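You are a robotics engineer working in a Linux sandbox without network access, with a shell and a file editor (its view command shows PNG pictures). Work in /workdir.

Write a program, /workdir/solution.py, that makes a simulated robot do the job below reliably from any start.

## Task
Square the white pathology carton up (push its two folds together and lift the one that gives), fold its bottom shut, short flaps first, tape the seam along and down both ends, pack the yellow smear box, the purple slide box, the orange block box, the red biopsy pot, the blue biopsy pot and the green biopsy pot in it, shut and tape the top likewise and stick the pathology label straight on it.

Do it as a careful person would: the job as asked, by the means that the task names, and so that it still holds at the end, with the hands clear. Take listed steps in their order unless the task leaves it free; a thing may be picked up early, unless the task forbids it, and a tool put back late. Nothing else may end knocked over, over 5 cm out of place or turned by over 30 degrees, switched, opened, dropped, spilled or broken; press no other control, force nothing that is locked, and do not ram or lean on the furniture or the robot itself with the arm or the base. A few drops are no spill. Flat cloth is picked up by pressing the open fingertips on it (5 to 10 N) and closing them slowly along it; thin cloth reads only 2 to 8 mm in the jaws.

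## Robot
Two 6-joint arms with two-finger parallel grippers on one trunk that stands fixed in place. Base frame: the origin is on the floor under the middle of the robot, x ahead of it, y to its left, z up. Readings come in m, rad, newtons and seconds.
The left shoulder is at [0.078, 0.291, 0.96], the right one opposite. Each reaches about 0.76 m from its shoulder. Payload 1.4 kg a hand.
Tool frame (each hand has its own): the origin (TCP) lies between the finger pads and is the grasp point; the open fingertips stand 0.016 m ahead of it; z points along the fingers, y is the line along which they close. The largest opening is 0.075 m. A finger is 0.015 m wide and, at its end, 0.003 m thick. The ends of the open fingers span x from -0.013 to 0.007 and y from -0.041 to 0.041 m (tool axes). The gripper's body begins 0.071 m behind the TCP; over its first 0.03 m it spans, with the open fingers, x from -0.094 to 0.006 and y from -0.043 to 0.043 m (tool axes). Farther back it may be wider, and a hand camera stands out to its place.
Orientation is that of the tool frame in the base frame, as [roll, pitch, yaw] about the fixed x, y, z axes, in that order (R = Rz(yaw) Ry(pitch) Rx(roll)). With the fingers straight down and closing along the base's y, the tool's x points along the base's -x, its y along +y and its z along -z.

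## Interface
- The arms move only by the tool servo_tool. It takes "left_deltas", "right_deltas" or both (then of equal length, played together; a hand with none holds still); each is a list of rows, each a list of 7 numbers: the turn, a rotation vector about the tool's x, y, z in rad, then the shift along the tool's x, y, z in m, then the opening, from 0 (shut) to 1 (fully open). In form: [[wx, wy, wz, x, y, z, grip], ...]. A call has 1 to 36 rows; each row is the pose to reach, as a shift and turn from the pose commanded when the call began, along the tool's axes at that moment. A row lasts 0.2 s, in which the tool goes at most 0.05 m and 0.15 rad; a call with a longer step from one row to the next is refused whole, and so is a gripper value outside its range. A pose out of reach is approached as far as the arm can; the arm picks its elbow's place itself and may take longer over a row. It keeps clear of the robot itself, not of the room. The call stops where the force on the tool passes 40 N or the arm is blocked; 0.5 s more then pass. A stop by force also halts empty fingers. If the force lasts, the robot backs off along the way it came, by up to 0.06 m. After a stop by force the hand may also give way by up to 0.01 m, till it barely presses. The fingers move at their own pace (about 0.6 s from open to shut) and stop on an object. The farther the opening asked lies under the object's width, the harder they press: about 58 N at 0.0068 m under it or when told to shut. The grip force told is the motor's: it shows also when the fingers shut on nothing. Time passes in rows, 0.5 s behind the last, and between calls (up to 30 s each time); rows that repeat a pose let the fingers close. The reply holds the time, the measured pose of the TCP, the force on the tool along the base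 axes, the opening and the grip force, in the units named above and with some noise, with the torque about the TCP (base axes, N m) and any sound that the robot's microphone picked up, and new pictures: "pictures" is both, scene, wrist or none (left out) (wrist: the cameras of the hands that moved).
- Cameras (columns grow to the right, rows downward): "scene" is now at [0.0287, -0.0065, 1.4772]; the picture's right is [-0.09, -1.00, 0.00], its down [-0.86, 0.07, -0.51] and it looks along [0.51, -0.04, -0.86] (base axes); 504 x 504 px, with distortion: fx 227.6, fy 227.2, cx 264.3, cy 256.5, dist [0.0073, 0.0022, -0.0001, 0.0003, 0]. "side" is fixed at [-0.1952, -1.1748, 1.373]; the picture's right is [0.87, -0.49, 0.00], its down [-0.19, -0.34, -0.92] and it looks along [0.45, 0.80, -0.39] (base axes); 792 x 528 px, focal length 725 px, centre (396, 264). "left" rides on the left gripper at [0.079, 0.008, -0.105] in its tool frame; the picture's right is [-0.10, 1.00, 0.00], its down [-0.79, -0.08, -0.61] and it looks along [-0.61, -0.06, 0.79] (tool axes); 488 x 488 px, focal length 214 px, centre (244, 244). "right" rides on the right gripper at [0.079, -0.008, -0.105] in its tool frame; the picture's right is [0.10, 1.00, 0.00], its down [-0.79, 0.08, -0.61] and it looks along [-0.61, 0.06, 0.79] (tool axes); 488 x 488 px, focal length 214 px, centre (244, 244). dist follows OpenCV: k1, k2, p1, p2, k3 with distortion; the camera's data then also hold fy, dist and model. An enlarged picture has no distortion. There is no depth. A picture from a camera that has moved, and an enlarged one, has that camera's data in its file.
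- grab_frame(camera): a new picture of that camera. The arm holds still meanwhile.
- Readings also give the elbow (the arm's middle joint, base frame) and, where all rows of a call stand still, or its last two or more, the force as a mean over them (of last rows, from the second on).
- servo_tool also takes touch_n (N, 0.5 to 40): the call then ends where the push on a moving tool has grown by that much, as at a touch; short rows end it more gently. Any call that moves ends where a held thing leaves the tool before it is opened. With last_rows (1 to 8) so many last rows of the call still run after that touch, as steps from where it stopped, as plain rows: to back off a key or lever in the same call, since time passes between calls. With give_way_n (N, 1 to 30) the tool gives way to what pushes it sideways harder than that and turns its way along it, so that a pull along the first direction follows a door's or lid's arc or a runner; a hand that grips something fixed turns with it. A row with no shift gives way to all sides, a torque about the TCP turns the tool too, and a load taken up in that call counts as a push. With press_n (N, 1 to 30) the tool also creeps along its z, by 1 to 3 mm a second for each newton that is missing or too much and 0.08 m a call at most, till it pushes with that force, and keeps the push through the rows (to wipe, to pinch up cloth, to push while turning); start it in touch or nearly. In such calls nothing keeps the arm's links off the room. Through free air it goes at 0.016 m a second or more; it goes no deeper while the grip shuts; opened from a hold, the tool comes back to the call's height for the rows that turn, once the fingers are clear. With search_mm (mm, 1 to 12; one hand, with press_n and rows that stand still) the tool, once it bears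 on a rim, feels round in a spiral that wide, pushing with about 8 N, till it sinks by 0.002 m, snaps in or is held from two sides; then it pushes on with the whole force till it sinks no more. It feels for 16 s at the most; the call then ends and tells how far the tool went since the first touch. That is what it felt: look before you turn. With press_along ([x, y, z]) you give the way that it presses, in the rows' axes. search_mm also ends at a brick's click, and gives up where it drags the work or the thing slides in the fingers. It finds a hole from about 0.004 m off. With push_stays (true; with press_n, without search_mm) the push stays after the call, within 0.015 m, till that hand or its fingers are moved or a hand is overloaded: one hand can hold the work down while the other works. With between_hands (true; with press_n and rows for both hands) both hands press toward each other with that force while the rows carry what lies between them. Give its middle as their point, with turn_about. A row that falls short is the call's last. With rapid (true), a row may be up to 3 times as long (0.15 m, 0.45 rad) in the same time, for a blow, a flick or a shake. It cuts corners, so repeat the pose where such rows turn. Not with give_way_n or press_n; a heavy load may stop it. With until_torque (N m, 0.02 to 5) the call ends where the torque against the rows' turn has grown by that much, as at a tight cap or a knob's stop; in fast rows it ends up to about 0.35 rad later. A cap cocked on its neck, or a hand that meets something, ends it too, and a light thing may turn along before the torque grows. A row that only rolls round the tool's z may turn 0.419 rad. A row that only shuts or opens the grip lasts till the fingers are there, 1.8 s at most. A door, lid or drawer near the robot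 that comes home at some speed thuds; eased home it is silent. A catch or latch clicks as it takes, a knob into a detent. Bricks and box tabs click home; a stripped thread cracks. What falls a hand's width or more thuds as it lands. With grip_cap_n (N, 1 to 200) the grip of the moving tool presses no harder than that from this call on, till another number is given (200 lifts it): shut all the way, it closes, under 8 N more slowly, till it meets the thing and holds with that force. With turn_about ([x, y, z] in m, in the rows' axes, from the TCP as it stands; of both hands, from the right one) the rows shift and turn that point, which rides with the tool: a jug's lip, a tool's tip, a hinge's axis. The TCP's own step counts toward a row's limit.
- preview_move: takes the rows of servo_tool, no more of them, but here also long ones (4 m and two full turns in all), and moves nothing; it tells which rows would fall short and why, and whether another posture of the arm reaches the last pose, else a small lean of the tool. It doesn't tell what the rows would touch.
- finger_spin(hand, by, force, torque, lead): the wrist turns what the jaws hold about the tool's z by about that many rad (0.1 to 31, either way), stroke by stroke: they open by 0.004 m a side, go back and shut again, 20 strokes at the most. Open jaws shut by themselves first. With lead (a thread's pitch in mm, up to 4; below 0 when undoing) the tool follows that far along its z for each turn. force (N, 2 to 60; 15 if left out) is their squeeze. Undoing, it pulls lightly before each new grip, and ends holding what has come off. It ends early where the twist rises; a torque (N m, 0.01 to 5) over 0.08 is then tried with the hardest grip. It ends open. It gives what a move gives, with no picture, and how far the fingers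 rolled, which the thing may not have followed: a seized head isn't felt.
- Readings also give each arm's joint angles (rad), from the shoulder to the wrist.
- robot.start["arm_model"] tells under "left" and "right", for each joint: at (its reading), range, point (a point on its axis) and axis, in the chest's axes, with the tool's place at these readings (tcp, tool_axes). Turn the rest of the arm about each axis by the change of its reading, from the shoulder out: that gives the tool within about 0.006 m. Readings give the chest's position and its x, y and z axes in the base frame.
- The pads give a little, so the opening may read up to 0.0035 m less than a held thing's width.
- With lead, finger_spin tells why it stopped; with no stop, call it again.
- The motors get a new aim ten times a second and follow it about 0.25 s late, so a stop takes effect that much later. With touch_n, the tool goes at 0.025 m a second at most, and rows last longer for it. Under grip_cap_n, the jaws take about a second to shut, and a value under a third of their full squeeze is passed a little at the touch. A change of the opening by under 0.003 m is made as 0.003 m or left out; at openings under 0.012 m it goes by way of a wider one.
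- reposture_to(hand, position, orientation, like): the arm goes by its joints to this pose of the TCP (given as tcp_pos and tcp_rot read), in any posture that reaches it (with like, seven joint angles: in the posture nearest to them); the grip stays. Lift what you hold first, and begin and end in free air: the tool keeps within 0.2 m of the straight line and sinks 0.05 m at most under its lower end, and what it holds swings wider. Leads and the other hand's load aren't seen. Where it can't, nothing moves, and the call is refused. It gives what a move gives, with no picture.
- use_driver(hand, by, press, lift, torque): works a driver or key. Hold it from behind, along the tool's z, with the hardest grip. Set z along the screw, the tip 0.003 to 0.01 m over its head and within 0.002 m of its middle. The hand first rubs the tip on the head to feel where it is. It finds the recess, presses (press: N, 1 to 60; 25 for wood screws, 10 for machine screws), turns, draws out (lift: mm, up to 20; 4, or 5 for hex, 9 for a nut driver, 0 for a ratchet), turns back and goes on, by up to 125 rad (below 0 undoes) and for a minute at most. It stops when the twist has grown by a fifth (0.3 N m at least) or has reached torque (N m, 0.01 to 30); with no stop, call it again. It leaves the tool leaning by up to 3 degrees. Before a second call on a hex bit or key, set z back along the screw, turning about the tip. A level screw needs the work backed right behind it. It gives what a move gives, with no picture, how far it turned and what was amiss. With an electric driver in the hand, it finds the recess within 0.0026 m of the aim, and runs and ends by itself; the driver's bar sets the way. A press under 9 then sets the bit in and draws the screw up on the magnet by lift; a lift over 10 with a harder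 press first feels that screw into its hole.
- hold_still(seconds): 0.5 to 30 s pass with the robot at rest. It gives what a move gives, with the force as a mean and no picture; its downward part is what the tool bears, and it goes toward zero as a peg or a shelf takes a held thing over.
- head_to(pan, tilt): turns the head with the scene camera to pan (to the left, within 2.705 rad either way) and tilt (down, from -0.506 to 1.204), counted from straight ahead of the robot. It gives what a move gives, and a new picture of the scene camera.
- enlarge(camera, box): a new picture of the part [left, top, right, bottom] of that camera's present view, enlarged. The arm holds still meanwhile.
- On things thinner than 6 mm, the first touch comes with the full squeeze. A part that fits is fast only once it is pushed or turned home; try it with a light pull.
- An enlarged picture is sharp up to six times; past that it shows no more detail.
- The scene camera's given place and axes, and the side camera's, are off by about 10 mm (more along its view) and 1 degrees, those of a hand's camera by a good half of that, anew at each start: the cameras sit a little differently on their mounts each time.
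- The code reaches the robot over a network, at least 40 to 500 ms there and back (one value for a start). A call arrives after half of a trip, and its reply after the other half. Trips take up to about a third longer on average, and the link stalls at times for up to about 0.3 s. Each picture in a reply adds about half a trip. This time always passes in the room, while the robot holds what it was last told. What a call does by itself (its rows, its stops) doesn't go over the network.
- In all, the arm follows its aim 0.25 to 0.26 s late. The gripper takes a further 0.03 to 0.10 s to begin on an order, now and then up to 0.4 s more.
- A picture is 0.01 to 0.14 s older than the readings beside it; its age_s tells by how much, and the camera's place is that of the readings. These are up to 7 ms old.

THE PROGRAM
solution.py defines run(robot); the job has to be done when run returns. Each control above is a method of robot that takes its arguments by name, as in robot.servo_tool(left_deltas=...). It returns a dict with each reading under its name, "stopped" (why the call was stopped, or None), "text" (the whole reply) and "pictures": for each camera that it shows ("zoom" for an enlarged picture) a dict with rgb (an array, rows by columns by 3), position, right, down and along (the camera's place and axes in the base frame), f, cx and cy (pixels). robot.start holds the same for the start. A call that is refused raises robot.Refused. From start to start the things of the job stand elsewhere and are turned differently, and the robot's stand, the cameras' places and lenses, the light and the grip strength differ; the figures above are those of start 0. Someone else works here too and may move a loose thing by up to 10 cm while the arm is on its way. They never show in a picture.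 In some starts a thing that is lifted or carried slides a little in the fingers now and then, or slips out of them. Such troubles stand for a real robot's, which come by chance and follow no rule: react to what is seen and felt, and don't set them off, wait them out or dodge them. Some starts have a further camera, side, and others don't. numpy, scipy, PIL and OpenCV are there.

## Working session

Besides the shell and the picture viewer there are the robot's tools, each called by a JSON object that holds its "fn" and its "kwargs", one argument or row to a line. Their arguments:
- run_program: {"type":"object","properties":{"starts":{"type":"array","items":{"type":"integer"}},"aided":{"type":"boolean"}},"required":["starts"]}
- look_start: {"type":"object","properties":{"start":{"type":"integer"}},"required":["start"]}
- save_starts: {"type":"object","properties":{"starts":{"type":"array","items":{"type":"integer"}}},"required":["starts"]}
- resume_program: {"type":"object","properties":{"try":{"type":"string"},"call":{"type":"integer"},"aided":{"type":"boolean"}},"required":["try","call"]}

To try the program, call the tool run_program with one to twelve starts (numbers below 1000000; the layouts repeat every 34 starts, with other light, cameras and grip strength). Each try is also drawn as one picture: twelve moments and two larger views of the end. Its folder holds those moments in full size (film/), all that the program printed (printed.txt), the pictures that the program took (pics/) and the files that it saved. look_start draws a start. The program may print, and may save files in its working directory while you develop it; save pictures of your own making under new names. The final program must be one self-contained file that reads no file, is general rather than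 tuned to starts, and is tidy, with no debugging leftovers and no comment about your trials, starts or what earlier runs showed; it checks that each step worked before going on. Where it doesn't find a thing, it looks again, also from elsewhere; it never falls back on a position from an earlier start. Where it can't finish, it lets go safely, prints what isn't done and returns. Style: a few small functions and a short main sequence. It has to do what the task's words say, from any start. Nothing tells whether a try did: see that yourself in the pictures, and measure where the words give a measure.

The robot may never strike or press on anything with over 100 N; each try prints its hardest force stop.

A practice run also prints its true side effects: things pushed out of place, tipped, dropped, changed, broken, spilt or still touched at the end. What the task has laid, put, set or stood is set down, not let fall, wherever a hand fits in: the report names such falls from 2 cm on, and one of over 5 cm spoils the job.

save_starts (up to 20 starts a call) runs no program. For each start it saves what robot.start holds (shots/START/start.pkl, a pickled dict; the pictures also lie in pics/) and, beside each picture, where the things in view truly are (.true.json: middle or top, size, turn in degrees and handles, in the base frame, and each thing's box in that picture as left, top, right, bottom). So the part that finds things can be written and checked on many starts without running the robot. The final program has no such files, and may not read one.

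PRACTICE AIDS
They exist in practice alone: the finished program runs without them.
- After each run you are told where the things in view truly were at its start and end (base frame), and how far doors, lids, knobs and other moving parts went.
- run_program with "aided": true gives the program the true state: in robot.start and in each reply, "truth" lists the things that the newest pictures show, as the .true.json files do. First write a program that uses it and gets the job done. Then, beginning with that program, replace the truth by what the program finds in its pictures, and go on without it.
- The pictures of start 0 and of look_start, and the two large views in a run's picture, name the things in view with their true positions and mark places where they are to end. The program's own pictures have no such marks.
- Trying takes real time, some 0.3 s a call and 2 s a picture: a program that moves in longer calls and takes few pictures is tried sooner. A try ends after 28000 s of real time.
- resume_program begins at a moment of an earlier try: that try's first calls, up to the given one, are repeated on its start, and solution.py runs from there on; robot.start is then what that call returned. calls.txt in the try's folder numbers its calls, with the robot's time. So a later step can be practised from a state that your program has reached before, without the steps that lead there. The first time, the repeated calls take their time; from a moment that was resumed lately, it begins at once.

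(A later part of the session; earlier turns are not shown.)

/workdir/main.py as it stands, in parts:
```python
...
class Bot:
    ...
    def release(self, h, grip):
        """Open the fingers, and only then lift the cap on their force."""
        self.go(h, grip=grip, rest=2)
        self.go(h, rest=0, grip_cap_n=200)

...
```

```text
   RETRY 82 survey survey:2112 survey:1182 find_ite:1147 locate:962 the orange block box is not seen
   RETRY 126 survey survey:2112 survey:1182 find_ite:1147 locate:962 the yellow smear box is not seen
   RETRY 168 survey survey:2112 survey:1182 find_ite:1147 locate:962 the orange block box is not seen
   RETRY 212 survey survey:2112 survey:1182 find_ite:1147 locate:962 the yellow smear box is not seen
   RETRY 254 survey survey:2112 survey:1182 find_ite:1147 locate:962 the orange block box is not seen
   RETRY 298 survey survey:2112 survey:1182 find_ite:1147 locate:962 the yellow smear box is not seen
   RETRY 340 survey survey:2112 survey:1182 find_ite:1147 locate:962 the orange block box is not seen
FAIL survey persist:2135 survey:2112 survey:1182 find_ite:1147 locate:962 the orange block box is not seen call 352

start 112: the program ran to its end; ended at 2028 s after 1114 calls; force stops 0; side effects: none; picture: runs/112_start112/film.png
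truly, at the start (base frame, m): white pathology carton middle [0.416, -0.001, 0.742], turned -95.0 degrees; yellow smear box middle [0.339, 0.453, 0.755], turned -92.0 degrees; white pathology carton inside top [0.371, 0.003, 0.818], turned -95.0 degrees; purple slide box middle [0.508, 0.44, 0.759], turned -91.0 degrees; orange block box middle [0.424, 0.447, 0.761], turned -98.0 degrees; red biopsy pot middle [0.501, 0.346, 0.765], turned -94.0 degrees; blue biopsy pot middle [0.416, 0.352, 0.765], turned -94.0 degrees; green biopsy pot middle [0.332, 0.358, 0.765], turned -94.0 degrees; pathology label middle [0.41, -0.512, 0.815], turned -73.0 degrees; white pathology carton front bottom flap middle [0.327, 0.007, 0.742], turned to 0.0 degrees (shut 90.0, open 0.0); white pathology carton left bottom flap middle [0.334, 0.041, 0.748], turned to 0.0 degrees (shut 90.0, open 0.0); white pathology carton back bottom flap middle [0.314, -0.143, 0.751], turned to 0.0 degrees (shut 90.0, open 0.0); white pathology carton left wall middle [0.419, 0.034, 0.748], turned to 2.0 degrees (shut 90.0, open 0.0); white pathology carton back wall middle [0.403, -0.15, 0.751], turned to 178.0 degrees (shut 90.0, open 0.0); white pathology carton left top flap middle [0.503, 0.027, 0.748], turned to 0.0 degrees (shut 90.0, open 0.0); white pathology carton front top flap middle [0.504, -0.009, 0.742], turned to 0.0 degrees (shut 90.0, open 0.0)
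truly, at the end (base frame, m): white pathology carton middle [0.435, 0.016, 0.792], turned 91.0 degrees; yellow smear box middle [0.474, 0.021, 0.756], turned -88.0 degrees; white pathology carton inside top [0.512, 0.017, 0.748], turned 91.0 degrees; purple slide box middle [0.543, 0.024, 0.76], turned -87.0 degrees; orange block box middle [0.477, 0.093, 0.764], turned -90.0 degrees; red biopsy pot middle [0.55, 0.085, 0.768], turned 74.0 degrees; blue biopsy pot middle [0.547, -0.054, 0.768], turned -117.0 degrees; green biopsy pot middle [0.477, -0.046, 0.768], turned -129.0 degrees; pathology label middle [0.472, 0.014, 0.845], turned 1.0 degrees; label feeder middle [0.435, -0.504, 0.777], turned -73.0 degrees; specimen tray middle [0.421, 0.407, 0.746], turned -94.0 degrees; red tape gun middle [0.439, -0.336, 0.769], turned 0.0 degrees
truly, parts that move: white pathology carton front bottom flap turns from 90 (shut) to 0 (open) degrees: 0 at the start, -0.3 to 90.3 on the way, 90 at the end; white pathology carton left bottom flap turns from 90 (shut) to 0 (open) degrees: 0 at the start, 0 to 148.4 on the way, 89.7 at the end; white pathology carton back bottom flap turns from 90 (shut) to 0 (open) degrees: 0 at the start, -17.1 to 90.3 on the way, 90 at the end; white pathology carton left wall turns from 90 (shut) to 0 (open) degrees: 2 at the start, 2 to 135 on the way, 89 at the end; white pathology carton back wall turns from 90 (shut) to 0 (open) degrees: 178 at the start, 45 to 178 on the way, 91 at the end; white pathology carton left top flap turns from 90 (shut) to 0 (open) degrees: 0 at the start, -2.3 to 130 on the way, 89.9 at the end; white pathology carton front top flap turns from 90 (shut) to 0 (open) degrees: 0 at the start, -12.5 to 90.3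 on the way, 90.2 at the end; white pathology carton back top flap turns from 90 (shut) to 0 (open) degrees: 0 at the start, -1.2 to 90.3 on the way, 90.2 at the end

start 113: the program ran to its end; ended at 2050 s after 1142 calls; force stops 0; side effects: none; picture: runs/112_start113/film.png
truly, at the start (base frame, m): white pathology carton middle [0.46, -0.03, 0.742], turned -90.0 degrees; yellow smear box middle [0.367, 0.25, 0.755], turned -38.0 degrees; white pathology carton inside top [0.415, -0.03, 0.818], turned -90.0 degrees; purple slide box middle [0.476, 0.38, 0.759], turned -37.0 degrees; orange block box middle [0.421, 0.315, 0.761], turned -44.0 degrees; red biopsy pot middle [0.549, 0.318, 0.765], turned -40.0 degrees; blue biopsy pot middle [0.494, 0.253, 0.765], turned -40.0 degrees; green biopsy pot middle [0.439, 0.189, 0.765], turned -40.0 degrees; pathology label middle [0.464, -0.54, 0.815], turned -90.0 degrees; white pathology carton front bottom flap middle [0.371, -0.03, 0.742], turned to 0.0 degrees (shut 90.0, open 0.0); white pathology carton left bottom flap middle [0.375, 0.005, 0.748], turned to 0.0 degrees (shut 90.0, open 0.0); white pathology carton back bottom flap middle [0.371, -0.18, 0.751], turned to 0.0 degrees (shut 90.0, open 0.0); white pathology carton left wall middle [0.46, 0.005, 0.748], turned to 2.0 degrees (shut 90.0, open 0.0); white pathology carton right bottom flap middle [0.375, -0.215, 0.744], turned to -0.0 degrees (shut 90.0, open 0.0); white pathology carton back wall middle [0.46, -0.18, 0.751], turned to 178.0 degrees (shut 90.0, open 0.0); white pathology carton right wall middle [0.46, -0.215, 0.744], turned to 2.0 degrees (shut 90.0, open 0.0)
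truly, at the end (base frame, m): white pathology carton middle [0.451, -0.007, 0.792], turned 90.0 degrees; yellow smear box middle [0.496, -0.01, 0.758], turned 90.0 degrees; white pathology carton inside top [0.528, -0.007, 0.748], turned 90.0 degrees; purple slide box middle [0.564, -0.011, 0.76], turned 91.0 degrees; orange block box middle [0.498, 0.066, 0.764], turned 93.0 degrees; red biopsy pot middle [0.566, 0.062, 0.768], turned 129.0 degrees; blue biopsy pot middle [0.561, -0.072, 0.768], turned -56.0 degrees; green biopsy pot middle [0.494, -0.071, 0.768], turned -35.0 degrees; pathology label middle [0.491, -0.008, 0.846], turned 0.0 degrees; label feeder middle [0.49, -0.54, 0.777], turned -90.0 degrees; red tape gun middle [0.493, -0.393, 0.769], turned 1.0 degrees; specimen tray middle [0.452, 0.289, 0.746], turned -40.0 degrees
truly, parts that move: white pathology carton front bottom flap turns from 90 (shut) to 0 (open) degrees: 0 at the start, 0 to 90.3 on the way, 90 at the end; white pathology carton left bottom flap turns from 90 (shut) to 0 (open) degrees: 0 at the start, 0 to 145.9 on the way, 89.7 at the end; white pathology carton back bottom flap turns from 90 (shut) to 0 (open) degrees: 0 at the start, -14.7 to 90.3 on the way, 90 at the end; white pathology carton left wall turns from 90 (shut) to 0 (open) degrees: 2 at the start, 2 to 135 on the way, 89.1 at the end; white pathology carton right bottom flap turns from 90 (shut) to 0 (open) degrees: -0 at the start, -0 to 144.8 on the way, 89.7 at the end; white pathology carton back wall turns from 90 (shut) to 0 (open) degrees: 178 at the start, 45 to 178 on the way, 90.9 at the end; white pathology carton right wall turns from 90 (shut) to 0 (open) degrees: 2 at the start, 2 to 135 on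 the way, 89.1 at the end; white pathology carton left top flap turns from 90 (shut) to 0 (open) degrees: 0 at the start, -1.5 to 130 on the way, 89.9 at the end

start 115: the program ran to its end; ended at 2036 s after 1175 calls; force stops 0; side effects: none; picture: runs/112_start115/film.png
truly, at the start (base frame, m): white pathology carton middle [0.488, 0.012, 0.742], turned -106.0 degrees; yellow smear box middle [0.514, 0.454, 0.755], turned -178.0 degrees; white pathology carton inside top [0.445, 0.024, 0.818], turned -106.0 degrees; purple slide box middle [0.514, 0.284, 0.759], turned -177.0 degrees; orange block box middle [0.514, 0.369, 0.761], turned 176.0 degrees; red biopsy pot middle [0.419, 0.284, 0.765], turned -180.0 degrees; blue biopsy pot middle [0.419, 0.369, 0.765], turned -180.0 degrees; green biopsy pot middle [0.419, 0.454, 0.765], turned -180.0 degrees; pathology label middle [0.485, -0.514, 0.815], turned -101.0 degrees; white pathology carton back bottom flap middle [0.361, -0.107, 0.751], turned to 0.0 degrees (shut 90.0, open 0.0); white pathology carton front bottom flap middle [0.402, 0.037, 0.742], turned to 0.0 degrees (shut 90.0, open 0.0); white pathology carton left bottom flap middle [0.416, 0.069, 0.748], turned to 0.0 degrees (shut 90.0, open 0.0); white pathology carton back wall middle [0.446, -0.132, 0.751], turned to 178.0 degrees (shut 90.0, open 0.0); white pathology carton left wall middle [0.497, 0.046, 0.748], turned to 2.0 degrees (shut 90.0, open 0.0); specimen tray middle [0.474, 0.369, 0.746], turned -180.0 degrees; white pathology carton back top flap middle [0.531, -0.157, 0.751], turned to 0.0 degrees (shut 90.0, open 0.0)
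truly, at the end (base frame, m): white pathology carton middle [0.431, 0.004, 0.792], turned 92.0 degrees; yellow smear box middle [0.47, 0.009, 0.756], turned -87.0 degrees; white pathology carton inside top [0.508, 0.006, 0.748], turned 92.0 degrees; purple slide box middle [0.541, 0.006, 0.762], turned -87.0 degrees; orange block box middle [0.47, 0.08, 0.775], turned -87.0 degrees; red biopsy pot middle [0.545, 0.078, 0.768], turned -30.0 degrees; blue biopsy pot middle [0.545, -0.055, 0.768], turned 162.0 degrees; green biopsy pot middle [0.482, -0.06, 0.768], turned 153.0 degrees; pathology label middle [0.479, -0.001, 0.846], turned 1.0 degrees; label feeder middle [0.51, -0.519, 0.777], turned -101.0 degrees; specimen tray middle [0.474, 0.369, 0.746], turned -180.0 degrees; red tape gun middle [0.477, -0.332, 0.769], turned 3.0 degrees
truly, parts that move: white pathology carton back bottom flap turns from 90 (shut) to 0 (open) degrees: 0 at the start, -17.2 to 90.3 on the way, 90 at the end; white pathology carton front bottom flap turns from 90 (shut) to 0 (open) degrees: 0 at the start, -0.5 to 90.3 on the way, 90 at the end; white pathology carton left bottom flap turns from 90 (shut) to 0 (open) degrees: 0 at the start, 0 to 146.7 on the way, 89.7 at the end; white pathology carton back wall turns from 90 (shut) to 0 (open) degrees: 178 at the start, 45 to 178 on the way, 91.1 at the end; white pathology carton left wall turns from 90 (shut) to 0 (open) degrees: 2 at the start, 2 to 135 on the way, 88.9 at the end; white pathology carton back top flap turns from 90 (shut) to 0 (open) degrees: 0 at the start, -0.9 to 90.3 on the way, 90.2 at the end; white pathology carton front top flap turns from 90 (shut) to 0 (open) degrees: 0 at the start, -10.4 to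 90.3 on the way, 90.2 at the end; white pathology carton left top flap turns from 90 (shut) to 0 (open) degrees: 0 at the start, -1.7 to 130 on the way, 89.9 at the end
   RETRY 834 shorts2 fold_sho:1466 the short flaps do not stay down
   NOTE 885 longs2 ["left hand out of reach, approached as far as the arm can: row 1 (row 1: the arm can't take that pose from this posture; short by 0.0 m and 0.07 rad)"]

start 116: the program ran to its end; ended at 361 s after 348 calls; force stops 0; side effects: none; picture: runs/112_start116/film.png
truly, at the start (base frame, m): white pathology carton middle [0.47, 0.032, 0.742], turned -78.0 degrees; yellow smear box middle [0.385, 0.374, 0.755], turned -71.0 degrees; white pathology carton inside top [0.427, 0.023, 0.818], turned -78.0 degrees; purple slide box middle [0.547, 0.423, 0.759], turned -70.0 degrees; orange block box middle [0.466, 0.399, 0.761], turned -77.0 degrees; red biopsy pot middle [0.575, 0.333, 0.765], turned -73.0 degrees; blue biopsy pot middle [0.494, 0.308, 0.765], turned -73.0 degrees; green biopsy pot middle [0.412, 0.283, 0.765], turned -73.0 degrees; pathology label middle [0.495, -0.501, 0.815], turned -81.0 degrees; white pathology carton front bottom flap middle [0.384, 0.013, 0.742], turned to 0.0 degrees (shut 90.0, open 0.0); specimen tray middle [0.478, 0.36, 0.746], turned -73.0 degrees; white pathology carton left bottom flap middle [0.38, 0.048, 0.748], turned to 0.0 degrees (shut 90.0, open 0.0); white pathology carton back bottom flap middle [0.415, -0.133, 0.751], turned to 0.0 degrees (shut 90.0, open 0.0); white pathology carton right bottom flap middle [0.427, -0.167, 0.744], turned to -0.0 degrees (shut 90.0, open 0.0); white pathology carton left wall middle [0.463, 0.066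, 0.748], turned to 2.0 degrees (shut 90.0, open 0.0); white pathology carton back wall middle [0.502, -0.114, 0.751], turned to 178.0 degrees (shut 90.0, open 0.0)
truly, at the end (base frame, m): white pathology carton middle [0.47, 0.032, 0.742], turned -78.0 degrees; yellow smear box middle [0.385, 0.374, 0.755], turned -71.0 degrees; white pathology carton inside top [0.427, 0.023, 0.818], turned -78.0 degrees; purple slide box middle [0.547, 0.423, 0.759], turned -70.0 degrees; orange block box middle [0.466, 0.399, 0.761], turned -77.0 degrees; red biopsy pot middle [0.575, 0.333, 0.765], turned -73.0 degrees; blue biopsy pot middle [0.494, 0.308, 0.765], turned -73.0 degrees; green biopsy pot middle [0.412, 0.283, 0.765], turned -73.0 degrees; pathology label middle [0.495, -0.501, 0.815], turned -81.0 degrees; label feeder middle [0.521, -0.497, 0.777], turned -81.0 degrees; red tape gun middle [0.507, -0.331, 0.769], turned 7.0 degrees; specimen tray middle [0.478, 0.36, 0.746], turned -73.0 degrees
truly, parts that move: white pathology carton front bottom flap turns from 90 (shut) to 0 (open) degrees: 0 at the start, 0 to 0 on the way, 0 at the end; white pathology carton left bottom flap turns from 90 (shut) to 0 (open) degrees: 0 at the start, 0 to 0 on the way, 0 at the end; white pathology carton back bottom flap turns from 90 (shut) to 0 (open) degrees: 0 at the start, 0 to 0 on the way, 0 at the end; white pathology carton right bottom flap turns from 90 (shut) to 0 (open) degrees: -0 at the start, -0 to -0 on the way, -0 at the end; white pathology carton left wall turns from 90 (shut) to 0 (open) degrees: 2 at the start, 2 to 2 on the way, 2 at the end; white pathology carton back wall turns from 90 (shut) to 0 (open) degrees: 178 at the start, 178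 to 178 on the way, 178 at the end; white pathology carton right wall turns from 90 (shut) to 0 (open) degrees: 2 at the start, 2 to 2 on the way, 2 at the end
   RETRY 42 survey survey:2112 survey:1182 find_ite:1147 locate:962 the orange block box is not seen
   RETRY 84 survey survey:2112 survey:1182 find_ite:1147 locate:962 the orange block box is not seen
   RETRY 126 survey survey:2112 survey:1182 find_ite:1147 locate:962 the orange block box is not seen
   RETRY 168 survey survey:2112 survey:1182 find_ite:1147 locate:962 the orange block box is not seen
   RETRY 210 survey survey:2112 survey:1182 find_ite:1147 locate:962 the orange block box is not seen
   RETRY 252 survey survey:2112 survey:1182 find_ite:1147 locate:962 the orange block box is not seen
   RETRY 294 survey survey:2112 survey:1182 find_ite:1147 locate:962 the orange block box is not seen
   RETRY 336 survey survey:2112 survey:1182 find_ite:1147 locate:962 the orange block box is not seen
FAIL survey persist:2135 survey:2112 survey:1182 find_ite:1147 locate:962 the orange block box is not seen call 348

start 118: the program ran to its end; ended at 1946 s after 1157 calls; force stops 0; side effects: none; picture: runs/112_start118/film.png
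truly, at the start (base frame, m): yellow smear box middle [0.379, 0.267, 0.755], turned -56.0 degrees; white pathology carton inside top [0.432, -0.01, 0.818], turned -103.0 degrees; purple slide box middle [0.522, 0.358, 0.759], turned -55.0 degrees; orange block box middle [0.45, 0.312, 0.761], turned -62.0 degrees; red biopsy pot middle [0.573, 0.278, 0.765], turned -58.0 degrees; blue biopsy pot middle [0.501, 0.232, 0.765], turned -58.0 degrees; green biopsy pot middle [0.43, 0.186, 0.765], turned -58.0 degrees; pathology label middle [0.486, -0.575, 0.815], turned -73.0 degrees; white pathology carton back bottom flap middle [0.355, -0.146, 0.751], turned to 0.0 degrees (shut 90.0, open 0.0); white pathology carton front bottom flap middle [0.389, 0.0, 0.742], turned to 0.0 degrees (shut 90.0, open 0.0); white pathology carton left bottom flap middle [0.401, 0.034, 0.748], turned to 0.0 degrees (shut 90.0, open 0.0); white pathology carton right bottom flap middle [0.351, -0.181, 0.744], turned to -0.0 degrees (shut 90.0, open 0.0); specimen tray middle [0.472, 0.278, 0.746], turned -58.0 degrees; white pathology carton back wall middle [0.442, -0.166, 0.751], turned to 178.0 degrees (shut 90.0, open 0.0); white pathology carton left wall middle [0.483, 0.015, 0.748], turned to 2.0 degrees (shut 90.0, open 0.0); white pathology carton right wall middle [0.434, -0.2, 0.744], turned to 2.0 degrees (shut 90.0, open 0.0)
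truly, at the end (base frame, m): white pathology carton middle [0.439, 0.007, 0.792], turned 91.0 degrees; yellow smear box middle [0.481, 0.004, 0.756], turned 91.0 degrees; white pathology carton inside top [0.516, 0.008, 0.748], turned 91.0 degrees; purple slide box middle [0.551, 0.006, 0.76], turned 92.0 degrees; orange block box middle [0.484, 0.076, 0.764], turned 91.0 degrees; red biopsy pot middle [0.551, 0.076, 0.768], turned 97.0 degrees; blue biopsy pot middle [0.548, -0.056, 0.768], turned -55.0 degrees; green biopsy pot middle [0.483, -0.06, 0.768], turned -46.0 degrees; pathology label middle [0.484, 0.008, 0.846], turned 1.0 degrees; label feeder middle [0.511, -0.567, 0.777], turned -73.0 degrees; red tape gun middle [0.487, -0.363, 0.769], turned -10.0 degrees; specimen tray middle [0.47, 0.281, 0.746], turned -59.0 degrees
truly, parts that move: white pathology carton back bottom flap turns from 90 (shut) to 0 (open) degrees: 0 at the start, -14.5 to 90.3 on the way, 90 at the end; white pathology carton front bottom flap turns from 90 (shut) to 0 (open) degrees: 0 at the start, -0.7 to 90.3 on the way, 90 at the end; white pathology carton left bottom flap turns from 90 (shut) to 0 (open) degrees: 0 at the start, 0 to 148.2 on the way, 89.7 at the end; white pathology carton right bottom flap turns from 90 (shut) to 0 (open) degrees: -0 at the start, -0 to 142.4 on the way, 89.7 at the end; white pathology carton back wall turns from 90 (shut) to 0 (open) degrees: 178 at the start, 45 to 178 on the way, 91.2 at the end; white pathology carton left wall turns from 90 (shut) to 0 (open) degrees: 2 at the start, 2 to 135 on the way, 88.8 at the end; white pathology carton right wall turns from 90 (shut) to 0 (open) degrees: 2 at the start, 2 to 135 on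 the way, 88.8 at the end; white pathology carton back top flap turns from 90 (shut) to 0 (open) degrees: 0 at the start, 0 to 90.3 on the way, 90.2 at the end

start 119: the program ran to its end; ended at 1914 s after 1134 calls; force stops 0; side effects: none; picture: runs/112_start119/film.png
truly, at the start (base frame, m): white pathology carton middle [0.512, 0.036, 0.742], turned -94.0 degrees; yellow smear box middle [0.434, 0.415, 0.755], turned -122.0 degrees; white pathology carton inside top [0.467, 0.039, 0.818], turned -94.0 degrees; purple slide box middle [0.575, 0.32, 0.759], turned -121.0 degrees; orange block box middle [0.504, 0.367, 0.761], turned -128.0 degrees; red biopsy pot middle [0.522, 0.241, 0.765], turned -124.0 degrees; blue biopsy pot middle [0.451, 0.289, 0.765], turned -124.0 degrees; green biopsy pot middle [0.381, 0.336, 0.765], turned -124.0 degrees; pathology label middle [0.43, -0.52, 0.815], turned -121.0 degrees; white pathology carton back bottom flap middle [0.413, -0.108, 0.751], turned to 0.0 degrees (shut 90.0, open 0.0); white pathology carton front bottom flap middle [0.423, 0.042, 0.742], turned to 0.0 degrees (shut 90.0, open 0.0); white pathology carton left bottom flap middle [0.429, 0.077, 0.748], turned to 0.0 degrees (shut 90.0, open 0.0); white pathology carton right bottom flap middle [0.415, -0.143, 0.744], turned to -0.0 degrees (shut 90.0, open 0.0); white pathology carton back wall middle [0.502, -0.113, 0.751], turned to 178.0 degrees (shut 90.0, open 0.0); white pathology carton left wall middle [0.514, 0.071, 0.748], turned to 2.0 degrees (shut 90.0, open 0.0); white pathology carton back top flap middle [0.591, -0.119, 0.751], turned to 0.0 degrees (shut 90.0, open 0.0)
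truly, at the end (base frame, m): white pathology carton middle [0.435, 0.016, 0.792], turned 90.0 degrees; yellow smear box middle [0.48, 0.014, 0.758], turned -90.0 degrees; white pathology carton inside top [0.512, 0.016, 0.748], turned 90.0 degrees; purple slide box middle [0.545, 0.016, 0.762], turned -93.0 degrees; orange block box middle [0.483, 0.089, 0.764], turned -82.0 degrees; red biopsy pot middle [0.547, 0.083, 0.768], turned 32.0 degrees; blue biopsy pot middle [0.543, -0.046, 0.768], turned -140.0 degrees; green biopsy pot middle [0.479, -0.052, 0.768], turned -148.0 degrees; pathology label middle [0.476, 0.016, 0.845], turned 0.0 degrees; label feeder middle [0.452, -0.533, 0.777], turned -122.0 degrees; specimen tray middle [0.482, 0.334, 0.746], turned -124.0 degrees; red tape gun middle [0.463, -0.333, 0.769], turned 4.0 degrees
truly, parts that move: white pathology carton back bottom flap turns from 90 (shut) to 0 (open) degrees: 0 at the start, -18.6 to 90.3 on the way, 90 at the end; white pathology carton front bottom flap turns from 90 (shut) to 0 (open) degrees: 0 at the start, -0.8 to 90.3 on the way, 90 at the end; white pathology carton left bottom flap turns from 90 (shut) to 0 (open) degrees: 0 at the start, -0.1 to 148.4 on the way, 89.7 at the end; white pathology carton right bottom flap turns from 90 (shut) to 0 (open) degrees: -0 at the start, -0 to 145.6 on the way, 89.7 at the end; white pathology carton back wall turns from 90 (shut) to 0 (open) degrees: 178 at the start, 45 to 178 on the way, 91.1 at the end; white pathology carton left wall turns from 90 (shut) to 0 (open) degrees: 2 at the start, 2 to 135 on the way, 88.9 at the end; white pathology carton back top flap turns from 90 (shut) to 0 (open) degrees: 0 at the start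, -0.9 to 90.3 on the way, 90.2 at the end; white pathology carton left top flap turns from 90 (shut) to 0 (open) degrees: 0 at the start, -1 to 130 on the way, 89.9 at the end

start 120: the program ran to its end; ended at 2014 s after 1405 calls; force stops 1, the hardest at 40 N; side effects: none; picture: runs/112_start120/film.png
truly, at the start (base frame, m): white pathology carton middle [0.504, 0.053, 0.742], turned -78.0 degrees; yellow smear box middle [0.485, 0.271, 0.755], turned 19.0 degrees; white pathology carton inside top [0.461, 0.044, 0.818], turned -78.0 degrees; purple slide box middle [0.436, 0.433, 0.759], turned 20.0 degrees; orange block box middle [0.46, 0.352, 0.761], turned 13.0 degrees; red biopsy pot middle [0.527, 0.461, 0.765], turned 17.0 degrees; blue biopsy pot middle [0.551, 0.38, 0.765], turned 17.0 degrees; green biopsy pot middle [0.576, 0.298, 0.765], turned 17.0 degrees; pathology label middle [0.476, -0.475, 0.815], turned -100.0 degrees; white pathology carton front bottom flap middle [0.417, 0.035, 0.742], turned to 0.0 degrees (shut 90.0, open 0.0); white pathology carton left bottom flap middle [0.414, 0.071, 0.748], turned to 0.0 degrees (shut 90.0, open 0.0); white pathology carton back bottom flap middle [0.447, -0.111, 0.751], turned to 0.0 degrees (shut 90.0, open 0.0); white pathology carton left wall middle [0.497, 0.088, 0.748], turned to 2.0 degrees (shut 90.0, open 0.0); white pathology carton back wall middle [0.534, -0.094, 0.751], turned to 178.0 degrees (shut 90.0, open 0.0); white pathology carton left top flap middle [0.58, 0.105, 0.748], turned to 0.0 degrees (shut 90.0, open 0.0); white pathology carton front top flap middle [0.591, 0.071, 0.742], turned to 0.0 degrees (shut 90.0, open 0.0)
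truly, at the end (base frame, m): white pathology carton middle [0.442, 0.025, 0.792], turned 100.0 degrees; yellow smear box middle [0.483, 0.036, 0.756], turned 101.0 degrees; white pathology carton inside top [0.518, 0.038, 0.748], turned 100.0 degrees; purple slide box middle [0.547, 0.05, 0.76], turned 102.0 degrees; orange block box middle [0.478, 0.108, 0.775], turned 101.0 degrees; red biopsy pot middle [0.542, 0.126, 0.768], turned 179.0 degrees; blue biopsy pot middle [0.558, -0.018, 0.768], turned 9.0 degrees; green biopsy pot middle [0.498, -0.037, 0.768], turned -3.0 degrees; pathology label middle [0.494, 0.034, 0.846], turned 11.0 degrees; label feeder middle [0.501, -0.479, 0.777], turned -100.0 degrees; specimen tray middle [0.499, 0.367, 0.746], turned 17.0 degrees
truly, parts that move: white pathology carton front bottom flap turns from 90 (shut) to 0 (open) degrees: 0 at the start, -1.5 to 90.3 on the way, 90 at the end; white pathology carton left bottom flap turns from 90 (shut) to 0 (open) degrees: 0 at the start, -0.4 to 148.6 on the way, 89.7 at the end; white pathology carton back bottom flap turns from 90 (shut) to 0 (open) degrees: 0 at the start, -21 to 90.3 on the way, 90 at the end; white pathology carton left wall turns from 90 (shut) to 0 (open) degrees: 2 at the start, 2 to 101.6 on the way, 88.8 at the end; white pathology carton back wall turns from 90 (shut) to 0 (open) degrees: 178 at the start, 45 to 178 on the way, 91.2 at the end; white pathology carton left top flap turns from 90 (shut) to 0 (open) degrees: 0 at the start, -3.2 to 130 on the way, 89.9 at the end; white pathology carton front top flap turns from 90 (shut) to 0 (open) degrees: 0 at the start, -10.3 to 90.3 on the way, 90.2 at the end; white pathology carton back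 top flap turns from 90 (shut) to 0 (open) degrees: 0 at the start, 0 to 90.3 on the way, 90.2 at the end
   NOTE 233 square ['stopped in row 4 (left hand): the force on the tool passed its limit at 40 N (the readings are from after the stop); the commanded pose is now the measured one']
   RETRY 233 square square_u:1330 touch_fo:1295 stopped in row 4 (left hand): the force on the tool passed i
   NOTE 705 stand2 ["right hand out of reach, approached as far as the arm can: row 1 (row 1: the arm can't take that pose from this posture; short by 0.0 m and 0.07 rad)"]
   RETRY 1034 shorts2 fold_sho:1466 the short flaps do not stay down

start 124: the program ran to its end; ended at 1945 s after 1304 calls; force stops 0; side effects: none; picture: runs/112_start124/film.png
truly, at the start (base frame, m): white pathology carton middle [0.435, 0.005, 0.742], turned -86.0 degrees; yellow smear box middle [0.358, 0.244, 0.755], turned -16.0 degrees; white pathology carton inside top [0.391, 0.002, 0.818], turned -86.0 degrees; purple slide box middle [0.41, 0.405, 0.759], turned -15.0 degrees; orange block box middle [0.384, 0.324, 0.761], turned -22.0 degrees; red biopsy pot middle [0.501, 0.376, 0.765], turned -18.0 degrees; blue biopsy pot middle [0.474, 0.295, 0.765], turned -18.0 degrees; green biopsy pot middle [0.448, 0.214, 0.765], turned -18.0 degrees; pathology label middle [0.463, -0.528, 0.815], turned -91.0 degrees; white pathology carton back bottom flap middle [0.357, -0.151, 0.751], turned to 0.0 degrees (shut 90.0, open 0.0); white pathology carton right bottom flap middle [0.363, -0.185, 0.744], turned to -0.0 degrees (shut 90.0, open 0.0); white pathology carton front bottom flap middle [0.347, -0.001, 0.742], turned to 0.0 degrees (shut 90.0, open 0.0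); white pathology carton back wall middle [0.445, -0.145, 0.751], turned to 178.0 degrees (shut 90.0, open 0.0); white pathology carton left bottom flap middle [0.348, 0.034, 0.748], turned to 0.0 degrees (shut 90.0, open 0.0); white pathology carton left wall middle [0.433, 0.04, 0.748], turned to 2.0 degrees (shut 90.0, open 0.0); specimen tray middle [0.422, 0.312, 0.746], turned -18.0 degrees
truly, at the end (base frame, m): white pathology carton middle [0.471, -0.015, 0.792], turned -88.0 degrees; yellow smear box middle [0.358, 0.244, 0.755], turned -16.0 degrees; white pathology carton inside top [0.395, -0.017, 0.748], turned -88.0 degrees; purple slide box middle [0.41, 0.405, 0.759], turned -15.0 degrees; orange block box middle [0.384, 0.324, 0.761], turned -22.0 degrees; red biopsy pot middle [0.501, 0.376, 0.765], turned -18.0 degrees; blue biopsy pot middle [0.474, 0.295, 0.765], turned -18.0 degrees; green biopsy pot middle [0.448, 0.214, 0.765], turned -18.0 degrees; pathology label middle [0.463, -0.528, 0.815], turned -91.0 degrees; red tape gun middle [0.309, -0.404, 0.769], turned -108.0 degrees; label feeder middle [0.489, -0.529, 0.777], turned -91.0 degrees; specimen tray middle [0.422, 0.312, 0.746], turned -18.0 degrees
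truly, parts that move: white pathology carton back bottom flap turns from 90 (shut) to 0 (open) degrees: 0 at the start, -16.6 to 90.3 on the way, 90.3 at the end; white pathology carton right bottom flap turns from 90 (shut) to 0 (open) degrees: -0 at the start, -0 to 140.2 on the way, 89.9 at the end; white pathology carton front bottom flap turns from 90 (shut) to 0 (open) degrees: 0 at the start, -0.5 to 90.3 on the way, 90.2 at the end; white pathology carton back wall turns from 90 (shut) to 0 (open) degrees: 178 at the start, 45 to 178 on the way, 90.1 at the end; white pathology carton left bottom flap turns from 90 (shut) to 0 (open) degrees: 0 at the start, 0 to 149 on the way, 89.9 at the end; white pathology carton left wall turns from 90 (shut) to 0 (open) degrees: 2 at the start, 2 to 135 on the way, 89.9 at the end; white pathology carton back top flap turns from 90 (shut) to 0 (open) degrees: 0 at the start, 0 to 0.7 on the way, 0.7 at the end; white pathology carton left top flap turns from 90 (shut) to 0 (open) degrees: 0 at the start, 0 to 0 on the way, -0 at the end
   RETRY 546 tipover tip_over:1653 overturn:1366 park:485 settle:394 a hand is held up
   RETRY 644 tipover tip_over:1653 overturn:1369 the carton has not turned over
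   RETRY 684 tipover overturn:1361 carry:1643 clasp:1614 approach:1199 find_box:1013 locate:962 the carton is not seen
   RETRY 752 tipover tip_over:1653 overturn:1369 the carton has not turned over
   RETRY 792 tipover overturn:1361 carry:1643 clasp:1614 approach:1199 find_box:1013 locate:962 the carton is not seen
   RETRY 860 tipover tip_over:1653 overturn:1369 the carton has not turned over
   RETRY 900 tipover overturn:1361 carry:1643 clasp:1614 approach:1199 find_box:1013 locate:962 the carton is not seen
   RETRY 968 tipover tip_over:1653 overturn:1369 the carton has not turned over
   RETRY 1008 tipover overturn:1361 carry:1643 clasp:1614 approach:1199 find_box:1013 locate:962 the carton is not seen
   RETRY 1076 tipover tip_over:1653 overturn:1369 the carton has not turned over
   RETRY 1116 tipover overturn:1361 carry:1643 clasp:1614 approach:1199 find_box:1013 locate:962 the carton is not seen
   RETRY 1184 tipover tip_over:1653 overturn:1369 the carton has not turned over
   RETRY 1224 tipover overturn:1361 carry:1643 clasp:1614 approach:1199 find_box:1013 locate:962 the carton is not seen
   RETRY 1292 tipover tip_over:1653 overturn:1369 the carton has not turned over
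FAIL tipover persist:2135 tip_over:1653 overturn:1369 the carton has not turned over call 1304

start 126: the program ran to its end; ended at 1678 s after 1125 calls; force stops 0; side effects: none; picture: runs/112_start126/film.png
truly, at the start (base frame, m): white pathology carton middle [0.483, 0.048, 0.742], turned -67.0 degrees; yellow smear box middle [0.364, 0.457, 0.755], turned -93.0 degrees; white pathology carton inside top [0.442, 0.03, 0.818], turned -67.0 degrees; purple slide box middle [0.534, 0.443, 0.759], turned -92.0 degrees; orange block box middle [0.449, 0.45, 0.761], turned -99.0 degrees; red biopsy pot middle [0.526, 0.348, 0.765], turned -95.0 degrees; blue biopsy pot middle [0.441, 0.355, 0.765], turned -95.0 degrees; green biopsy pot middle [0.356, 0.363, 0.765], turned -95.0 degrees; pathology label middle [0.399, -0.506, 0.815], turned -104.0 degrees; white pathology carton left bottom flap middle [0.391, 0.047, 0.748], turned to 0.0 degrees (shut 90.0, open 0.0); white pathology carton front bottom flap middle [0.401, 0.013, 0.742], turned to 0.0 degrees (shut 90.0, open 0.0); white pathology carton left wall middle [0.469, 0.08, 0.748], turned to 2.0 degrees (shut 90.0, open 0.0); white pathology carton back bottom flap middle [0.459, -0.125, 0.751], turned to 0.0 degrees (shut 90.0, open 0.0); white pathology carton right bottom flap middle [0.477, -0.156, 0.744], turned to -0.0 degrees (shut 90.0, open 0.0); white pathology carton back wall middle [0.541, -0.09, 0.751], turned to 178.0 degrees (shut 90.0, open 0.0); white pathology carton left top flap middle [0.547, 0.113, 0.748], turned to 0.0 degrees (shut 90.0, open 0.0)
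truly, at the end (base frame, m): white pathology carton middle [0.436, 0.013, 0.792], turned 89.0 degrees; yellow smear box middle [0.476, 0.017, 0.756], turned -91.0 degrees; white pathology carton inside top [0.513, 0.011, 0.748], turned 89.0 degrees; purple slide box middle [0.538, 0.008, 0.762], turned -93.0 degrees; orange block box middle [0.484, 0.089, 0.764], turned -92.0 degrees; red biopsy pot middle [0.548, 0.073, 0.768], turned 54.0 degrees; blue biopsy pot middle [0.543, -0.053, 0.768], turned -89.0 degrees; green biopsy pot middle [0.482, -0.051, 0.768], turned -125.0 degrees; pathology label middle [0.483, 0.006, 0.845], turned -1.0 degrees; label feeder middle [0.424, -0.512, 0.777], turned -104.0 degrees; specimen tray middle [0.446, 0.41, 0.746], turned -95.0 degrees; red tape gun middle [0.484, -0.351, 0.769], turned -1.0 degrees
truly, parts that move: white pathology carton left bottom flap turns from 90 (shut) to 0 (open) degrees: 0 at the start, 0 to 147.9 on the way, 89.7 at the end; white pathology carton front bottom flap turns from 90 (shut) to 0 (open) degrees: 0 at the start, -0.6 to 90.3 on the way, 90 at the end; white pathology carton left wall turns from 90 (shut) to 0 (open) degrees: 2 at the start, 2 to 135 on the way, 89 at the end; white pathology carton back bottom flap turns from 90 (shut) to 0 (open) degrees: 0 at the start, -20.8 to 90.3 on the way, 90 at the end; white pathology carton right bottom flap turns from 90 (shut) to 0 (open) degrees: -0 at the start, -0.7 to 140.8 on the way, 89.7 at the end; white pathology carton back wall turns from 90 (shut) to 0 (open) degrees: 178 at the start, 45 to 178 on the way, 91 at the end; white pathology carton left top flap turns from 90 (shut) to 0 (open) degrees: 0 at the start, -2.5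 to 130 on the way, 89.9 at the end; white pathology carton front top flap turns from 90 (shut) to 0 (open) degrees: 0 at the start, -9.1 to 90.3 on the way, 90.2 at the end
```

```bash
cd /workdir
for s in 110 116; do head -24 runs/112_start$s/log.txt | cut -c1-150; ls runs/112_start$s | grep -E "^p0[01].*png" | tr '\n' ' '; done
```

```text
   fit 0 flat car 0.91/131 [439 -82 -14 0] 
   fit 1 tape gun 0.95/144 [396 -376 -7] 
   fit 2 label 0.95/134 [427 -542 -16] 
   fit 3 yellow s 0.98/105 [507 380 8] 
   fit 4 yellow s 0.98/105 [507 380 8] 
   fit 5 yellow s 0.56/113 [529 361 -83] 
   fit 6 yellow s 1.00/105 [507 380 8] 
   RETRY 36 survey survey:2112 survey:1182 find_ite:1147 locate:962 the yellow smear box is not seen
   fit 7 flat car 0.90/131 [438 -82 -14 0] 
   fit 8 tape gun 0.94/144 [395 -376 -7] 
   fit 9 label 0.95/133 [426 -542 -16] 
   fit 10 yellow s 1.00/105 [507 380 8] 
   fit 11 purple s 0.98/103 [524 211 9] 
   fit 12 orange b 0.90/105 [516 295 3] 
   fit 13 orange b 0.92/105 [516 295 3] 
   fit 14 orange b 0.92/105 [516 295 3] 
   RETRY 82 survey survey:2112 survey:1182 find_ite:1147 locate:962 the orange block box is not seen
   fit 15 flat car 0.92/131 [439 -82 -14 0] 
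   fit 16 tape gun 0.94/145 [395 -376 -7] 
   fit 17 label 0.95/133 [426 -542 -16] 
   fit 18 yellow s 0.98/105 [507 380 8] 
   fit 19 yellow s 1.00/105 [507 380 8] 
   fit 20 yellow s 1.00/105 [507 380 8] 
   fit 21 yellow s 0.98/106 [507 380 8] 
p000_fit_flat.png p001_fit_tape.png p002_fit_label.png p003_fit_yellow.png p004_fit_yellow.png p005_fit_yellow.png p006_fit_yellow.png p007_fit_flat.png p008_fit_tape.png p009_fit_label.png p010_fit_yellow.png p011_fit_purple.png p012_fit_orange.png p013_fit_orange.png p014_fit_orange.png p015_fit_flat.png p016_fit_tape.png p017_fit_label.png p018_fit_yellow.png p019_fit_yellow.png    fit 0 flat car 0.88/130 [486 -40 13 0] 
   fit 1 tape gun 0.91/149 [416 -359 8] 
   fit 2 label 0.97/132 [496 -500 9] 
   fit 3 yellow s 0.98/107 [385 375 -70] 
   fit 4 purple s 0.96/111 [548 424 -70] 
   fit 5 orange b 0.92/104 [466 399 -76] 
   fit 6 orange b 0.92/104 [466 399 -76] 
   fit 7 orange b 0.90/104 [466 400 -76] 
   RETRY 42 survey survey:2112 survey:1182 find_ite:1147 locate:962 the orange block box is not seen
   fit 8 flat car 0.89/130 [486 -40 13 0] 
   fit 9 tape gun 0.90/149 [416 -359 8] 
   fit 10 label 0.98/134 [496 -499 9] 
   fit 11 yellow s 0.98/107 [385 375 -71] 
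   fit 12 purple s 0.93/111 [548 424 -70] 
   fit 13 orange b 0.90/104 [466 399 -76] 
   fit 14 orange b 0.92/104 [466 399 -76] 
   fit 15 orange b 0.92/104 [466 399 -76] 
   RETRY 84 survey survey:2112 survey:1182 find_ite:1147 locate:962 the orange block box is not seen
   fit 16 flat car 0.90/130 [486 -40 13 0] 
   fit 17 tape gun 0.90/146 [417 -359 8] 
   fit 18 label 0.96/133 [496 -500 9] 
   fit 19 yellow s 0.98/107 [385 375 -71] 
   fit 20 purple s 0.95/111 [548 424 -70] 
   fit 21 orange b 0.92/104 [466 400 -76] 
p000_fit_flat.png p001_fit_tape.png p002_fit_label.png p003_fit_yellow.png p004_fit_purple.png p005_fit_orange.png p006_fit_orange.png p007_fit_orange.png p008_fit_flat.png p009_fit_tape.png p010_fit_label.png p011_fit_yellow.png p012_fit_purple.png p013_fit_orange.png p014_fit_orange.png p015_fit_orange.png p016_fit_flat.png p017_fit_tape.png p018_fit_label.png p019_fit_yellow.png 
```

```bash
cd /workdir; sed -n '/== tape /,/RETRY 684/p' runs/112_start124/log.txt | cut -c1-200 | head -50; grep -E "^(53[5-9]|54[0-9]|55[0-9]) " runs/112_start124/trace.txt | cut -c1-230
```

```text
== tape 520
   clasp 0.238
   80 squeezed  bbf=90 fbf=90 lbf=90 lw=90 rbf=90 rtf=0 rw=90 [0.455, -0.107, 0.87] -30.0 90 l[-10 6 3] r[0 -2 0]
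   clasp 0.227
   clasp 0.23
   81 hanging  fbf=90 ftf=1 lbf=90 lw=90 rbf=90 rtf=0 rw=90 [0.352, -0.015, 0.96] -98.0 150 l[3 -7 4] r[-58 -11 -5]
   82 tipped  fbf=90 ftf=1 lbf=90 lw=90 rbf=90 rtf=0 rw=90 [0.467, -0.002, 0.895] -100.0 180 l[13 -8 15] r[-62 -11 -4]
   RETRY 546 tipover tip_over:1653 overturn:1366 park:485 settle:394 a hand is held up
   fit 83 carton2 0.55/364 [468 4 -6 0 0 3 -2 0] 
   fit 84 carton2 0.40/351 [463 11 -1 0 -1 3 4 3] 
   clasp 0.225
   87 squeezed  ftf=3 lbf=90 ltf=-0 lw=90 rbf=90 rtf=0 rw=90 [0.469, -0.001, 0.895] -100.0 180 l[-1 -1 0] r[4 -1 7]
   clasp 0.227
   clasp 0.226
   88 hanging  ftf=2 lbf=90 ltf=-0 lw=90 rbf=90 rtf=0 rw=90 [0.457, -0.008, 0.944] -84.0 145 l[-4 -2 0] r[-4 -3 -5]
   89 tipped  ftf=15 lbf=90 ltf=-0 lw=90 rbf=90 rtf=0 rw=90 [0.567, 0.007, 0.865] -83.0 122 l[12 1 22] r[18 1 24]
   fit 90 carton2 0.46/375 [459 -23 2 -14 0 -1 0 1] 
   fit 91 carton2 0.40/315 [458 -22 2 -2 1 -5 6 0] 
   fit 92 carton2 0.50/407 [459 -22 2 -13 -3 0 0 -1] 
   fit 93 carton2 0.46/346 [298 -258 90 14 5 0 -12 0] 
   fit 94 carton2 0.47/389 [538 -20 1 14 -5 -11 -4 0] 
   fit 95 carton2 0.46/362 [433 -9 2 19 0 4 15 -1] 
   fit 96 carton2 0.52/318 [298 -54 90 12 10 0 -15 0] 
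   fit 97 carton2 0.49/389 [538 -20 1 14 -5 -3 -4 0] 
   fit 98 carton2 0.51/369 [436 -23 2 -13 -3 -3 14 -2] 
   fit 99 carton2 0.49/338 [298 -258 90 14 1 0 -12 15] 
   fit 100 carton2 0.49/400 [538 -20 1 14 -3 -14 -4 0] 
   fit 101 carton2 0.46/376 [459 -22 2 -12 0 -1 0 -1] 
   fit 102 carton2 0.45/376 [459 -22 2 -12 0 -1 0 -1] 
   fit 103 carton2 0.48/363 [433 -9 2 18 6 4 16 10] 
   fit 104 carton2 0.45/342 [298 -258 90 14 6 0 -12 0] 
   fit 105 carton2 0.50/399 [538 -20 1 14 -3 -2 -4 0] 
   fit 106 carton2 0.48/354 [433 -9 2 18 0 4 16 5] 
   fit 107 carton2 0.53/311 [298 -54 90 12 7 0 -12 3] 
   fit 108 carton2 0.48/391 [538 -20 1 14 -5 -14 -4 0] 
   fit 109 carton2 0.52/367 [436 -23 2 -13 0 -3 14 0] 
   fit 110 carton2 0.48/347 [298 -258 90 14 1 0 -12 -2] 
   fit 111 carton2 0.50/400 [538 -20 1 14 -3 -14 -4 0] 
   RETRY 644 tipover tip_over:1653 overturn:1369 the carton has not turned over
   fit 112 carton2 0.45/377 [458 -22 2 -14 0 -1 0 1] 
   fit 113 carton2 0.45/376 [459 -22 2 -12 0 -1 0 -1] 
   fit 114 carton2 0.51/407 [460 -22 2 -13 -3 0 0 0] 
   fit 115 carton2 0.45/343 [298 -247 90 14 7 0 -9 3] 
   fit 116 carton2 0.48/392 [538 -20 1 14 -5 -14 -4 0] 
   fit 117 carton2 0.52/364 [436 -23 2 -13 -1 -3 14 1] 
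   fit 118 carton2 0.51/319 [298 -54 90 12 7 0 -12 3] 
   fit 119 carton2 0.49/400 [538 -20 1 14 -3 -14 -4 0] 
   fit 120 carton2 0.53/365 [436 -23 2 -13 0 -3 14 3] 
   fit 121 carton2 0.47/345 [298 -258 90 14 1 0 -12 0] 
   fit 122 carton2 0.49/394 [538 -20 1 14 -5 -14 -4 0] 
535 tipover clasp:1616 l[363 -40 903]e[1 -3 1]F[0 0 0]w75 q[105 66 125 108 233 186][0 0 -1 0 0 0] r[595 -149 901]e[9 0 -1]F[0 0 0]w75 q[4 109 61 144 52 -145][0 0 1 -5 0 0] 
536 tipover clasp:1617 l[362 -39 902]e[0 -2 0]F[0 0 0]w75 q[105 66 126 107 233 185][0 0 0 -1 0 -1] r[599 -149 903]e[13 0 1]F[0 0 0]w75 q[4 109 59 143 52 -145][0 0 -1 -6 0 1] 
537 tipover clasp:1617 l[361 -37 903]e[-1 0 1]F[0 0 0]w75 q[105 66 126 109 233 186][0 0 0 1 0 1] r[600 -148 905]e[14 1 3]F[0 0 0]w75 q[4 109 59 144 52 -146][0 0 -2 -5 0 -1] 
538 tipover carry_cl:1624 l[363 -37 905]e[-10 6 3]F[4 -2 0]w75 q[104 68 120 113 232 184][1 -1 1 4 -1 0] r[575 -146 902]e[0 -2 0]F[-4 2 0]w75 q[5 100 77 140 52 -145][-1 1 -1 2 0 -2] 
540 tipover carry_cl:1624 l[367 31 940]e[-7 16 -7]F[4 -4 0]w75 q[86 23 173 69 204 129][0 0 2 4 2 -1] r[487 -162 934]e[-46 -16 -13]F[-4 4 0]w75 q[12 58 123 121 76 -80][-1 1 -1 22 3 -1] 
541 tipover carry_cl:1624 l[401 95 966]e[3 -7 4]F[1 -5 0]w75 q[38 17 168 74 113 49][1 -1 1 -4 -1 1] r[371 -133 957]e[-58 -11 -5]F[-1 5 0]w75 q[33 30 151 114 105 15][1 2 0 24 -3 0] 
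543 tipover carry:1649 l[519 109 889]e[13 -8 15]F[1 -5 0]w75 q[26 62 137 62 106 37][0 -1 -1 -4 -2 0] r[475 -118 869]e[-62 -11 -4]F[-1 5 0]w75 q[29 78 113 106 105 11][1 0 1 24 -2 0] 
545 tipover unclasp:1631 l[503 148 925]e[1 1 2]F[0 0 0]w75 q[24 38 160 53 118 30][0 0 -1 1 0 0] r[490 -149 900]e[-51 -12 -23]F[0 0 0]w75 q[25 40 162 61 112 5][0 0 0 22 0 -1] 
546 tipover overturn:1366 l[222 598 985]e[-2 1 0]F[0 0 0]w75 q[-95 21 150 117 151 -4][-1 0 0 0 0 -1] 
547 tipover release:383 l[222 598 984]e[0 0 0]F[0 0 0]w75 q[-94 21 149 118 150 -4][0 0 0 0 0 0] 
548 tipover release:384 l[222 598 984]e[0 0 0]F[0 0 0]w75 q[-94 21 150 118 150 -4][0 0 0 0 0 0] 
549 tipover withdraw:1233 l[220 594 1010]e[1 0 2]F[0 0 0]w75 q[-94 19 142 126 150 -4][0 -1 0 -1 0 0] 
550 tipover withdraw:1233 l[218 591 1034]e[2 1 3]F[0 0 0]w75 q[-94 19 131 135 150 -4][0 -1 0 -1 0 0] 
551 tipover withdraw:1233 l[216 587 1056]e[3 1 1]F[0 0 0]w75 q[-94 21 120 145 151 -3][0 0 0 -1 0 0] 
552 tipover release:383 r[491 -149 900]e[0 -1 -1]F[0 0 0]w75 q[25 40 162 60 112 4][0 0 0 0 0 0] 
553 tipover release:384 r[491 -149 900]e[0 -1 -1]F[0 0 0]w75 q[25 40 162 60 112 4][0 0 0 0 0 0] 
554 tipover withdraw:1233 r[486 -159 922]e[1 0 1]F[0 0 0]w75 q[23 35 160 67 112 2][0 -1 1 -1 1 0] 
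555 tipover withdraw:1233 r[481 -169 941]e[1 0 0]F[0 0 0]w75 q[21 32 156 75 111 0][0 0 0 -1 0 0] 
556 tipover withdraw:1233 r[477 -180 960]e[2 1 -1]F[0 0 0]w75 q[18 29 151 84 110 -3][0 0 0 -1 0 0] 
557 tipover withdraw:1234 l[221 595 985]e[-2 -2 -1]F[0 0 0]w75 q[-94 20 150 118 151 -3][0 0 0 1 0 0] 
558 tipover withdraw:1234 r[222 -599 983]e[-2 -1 -2]F[0 0 0]w75 q[-100 11 160 110 157 -9][-1 0 1 -1 0 -1] 
```

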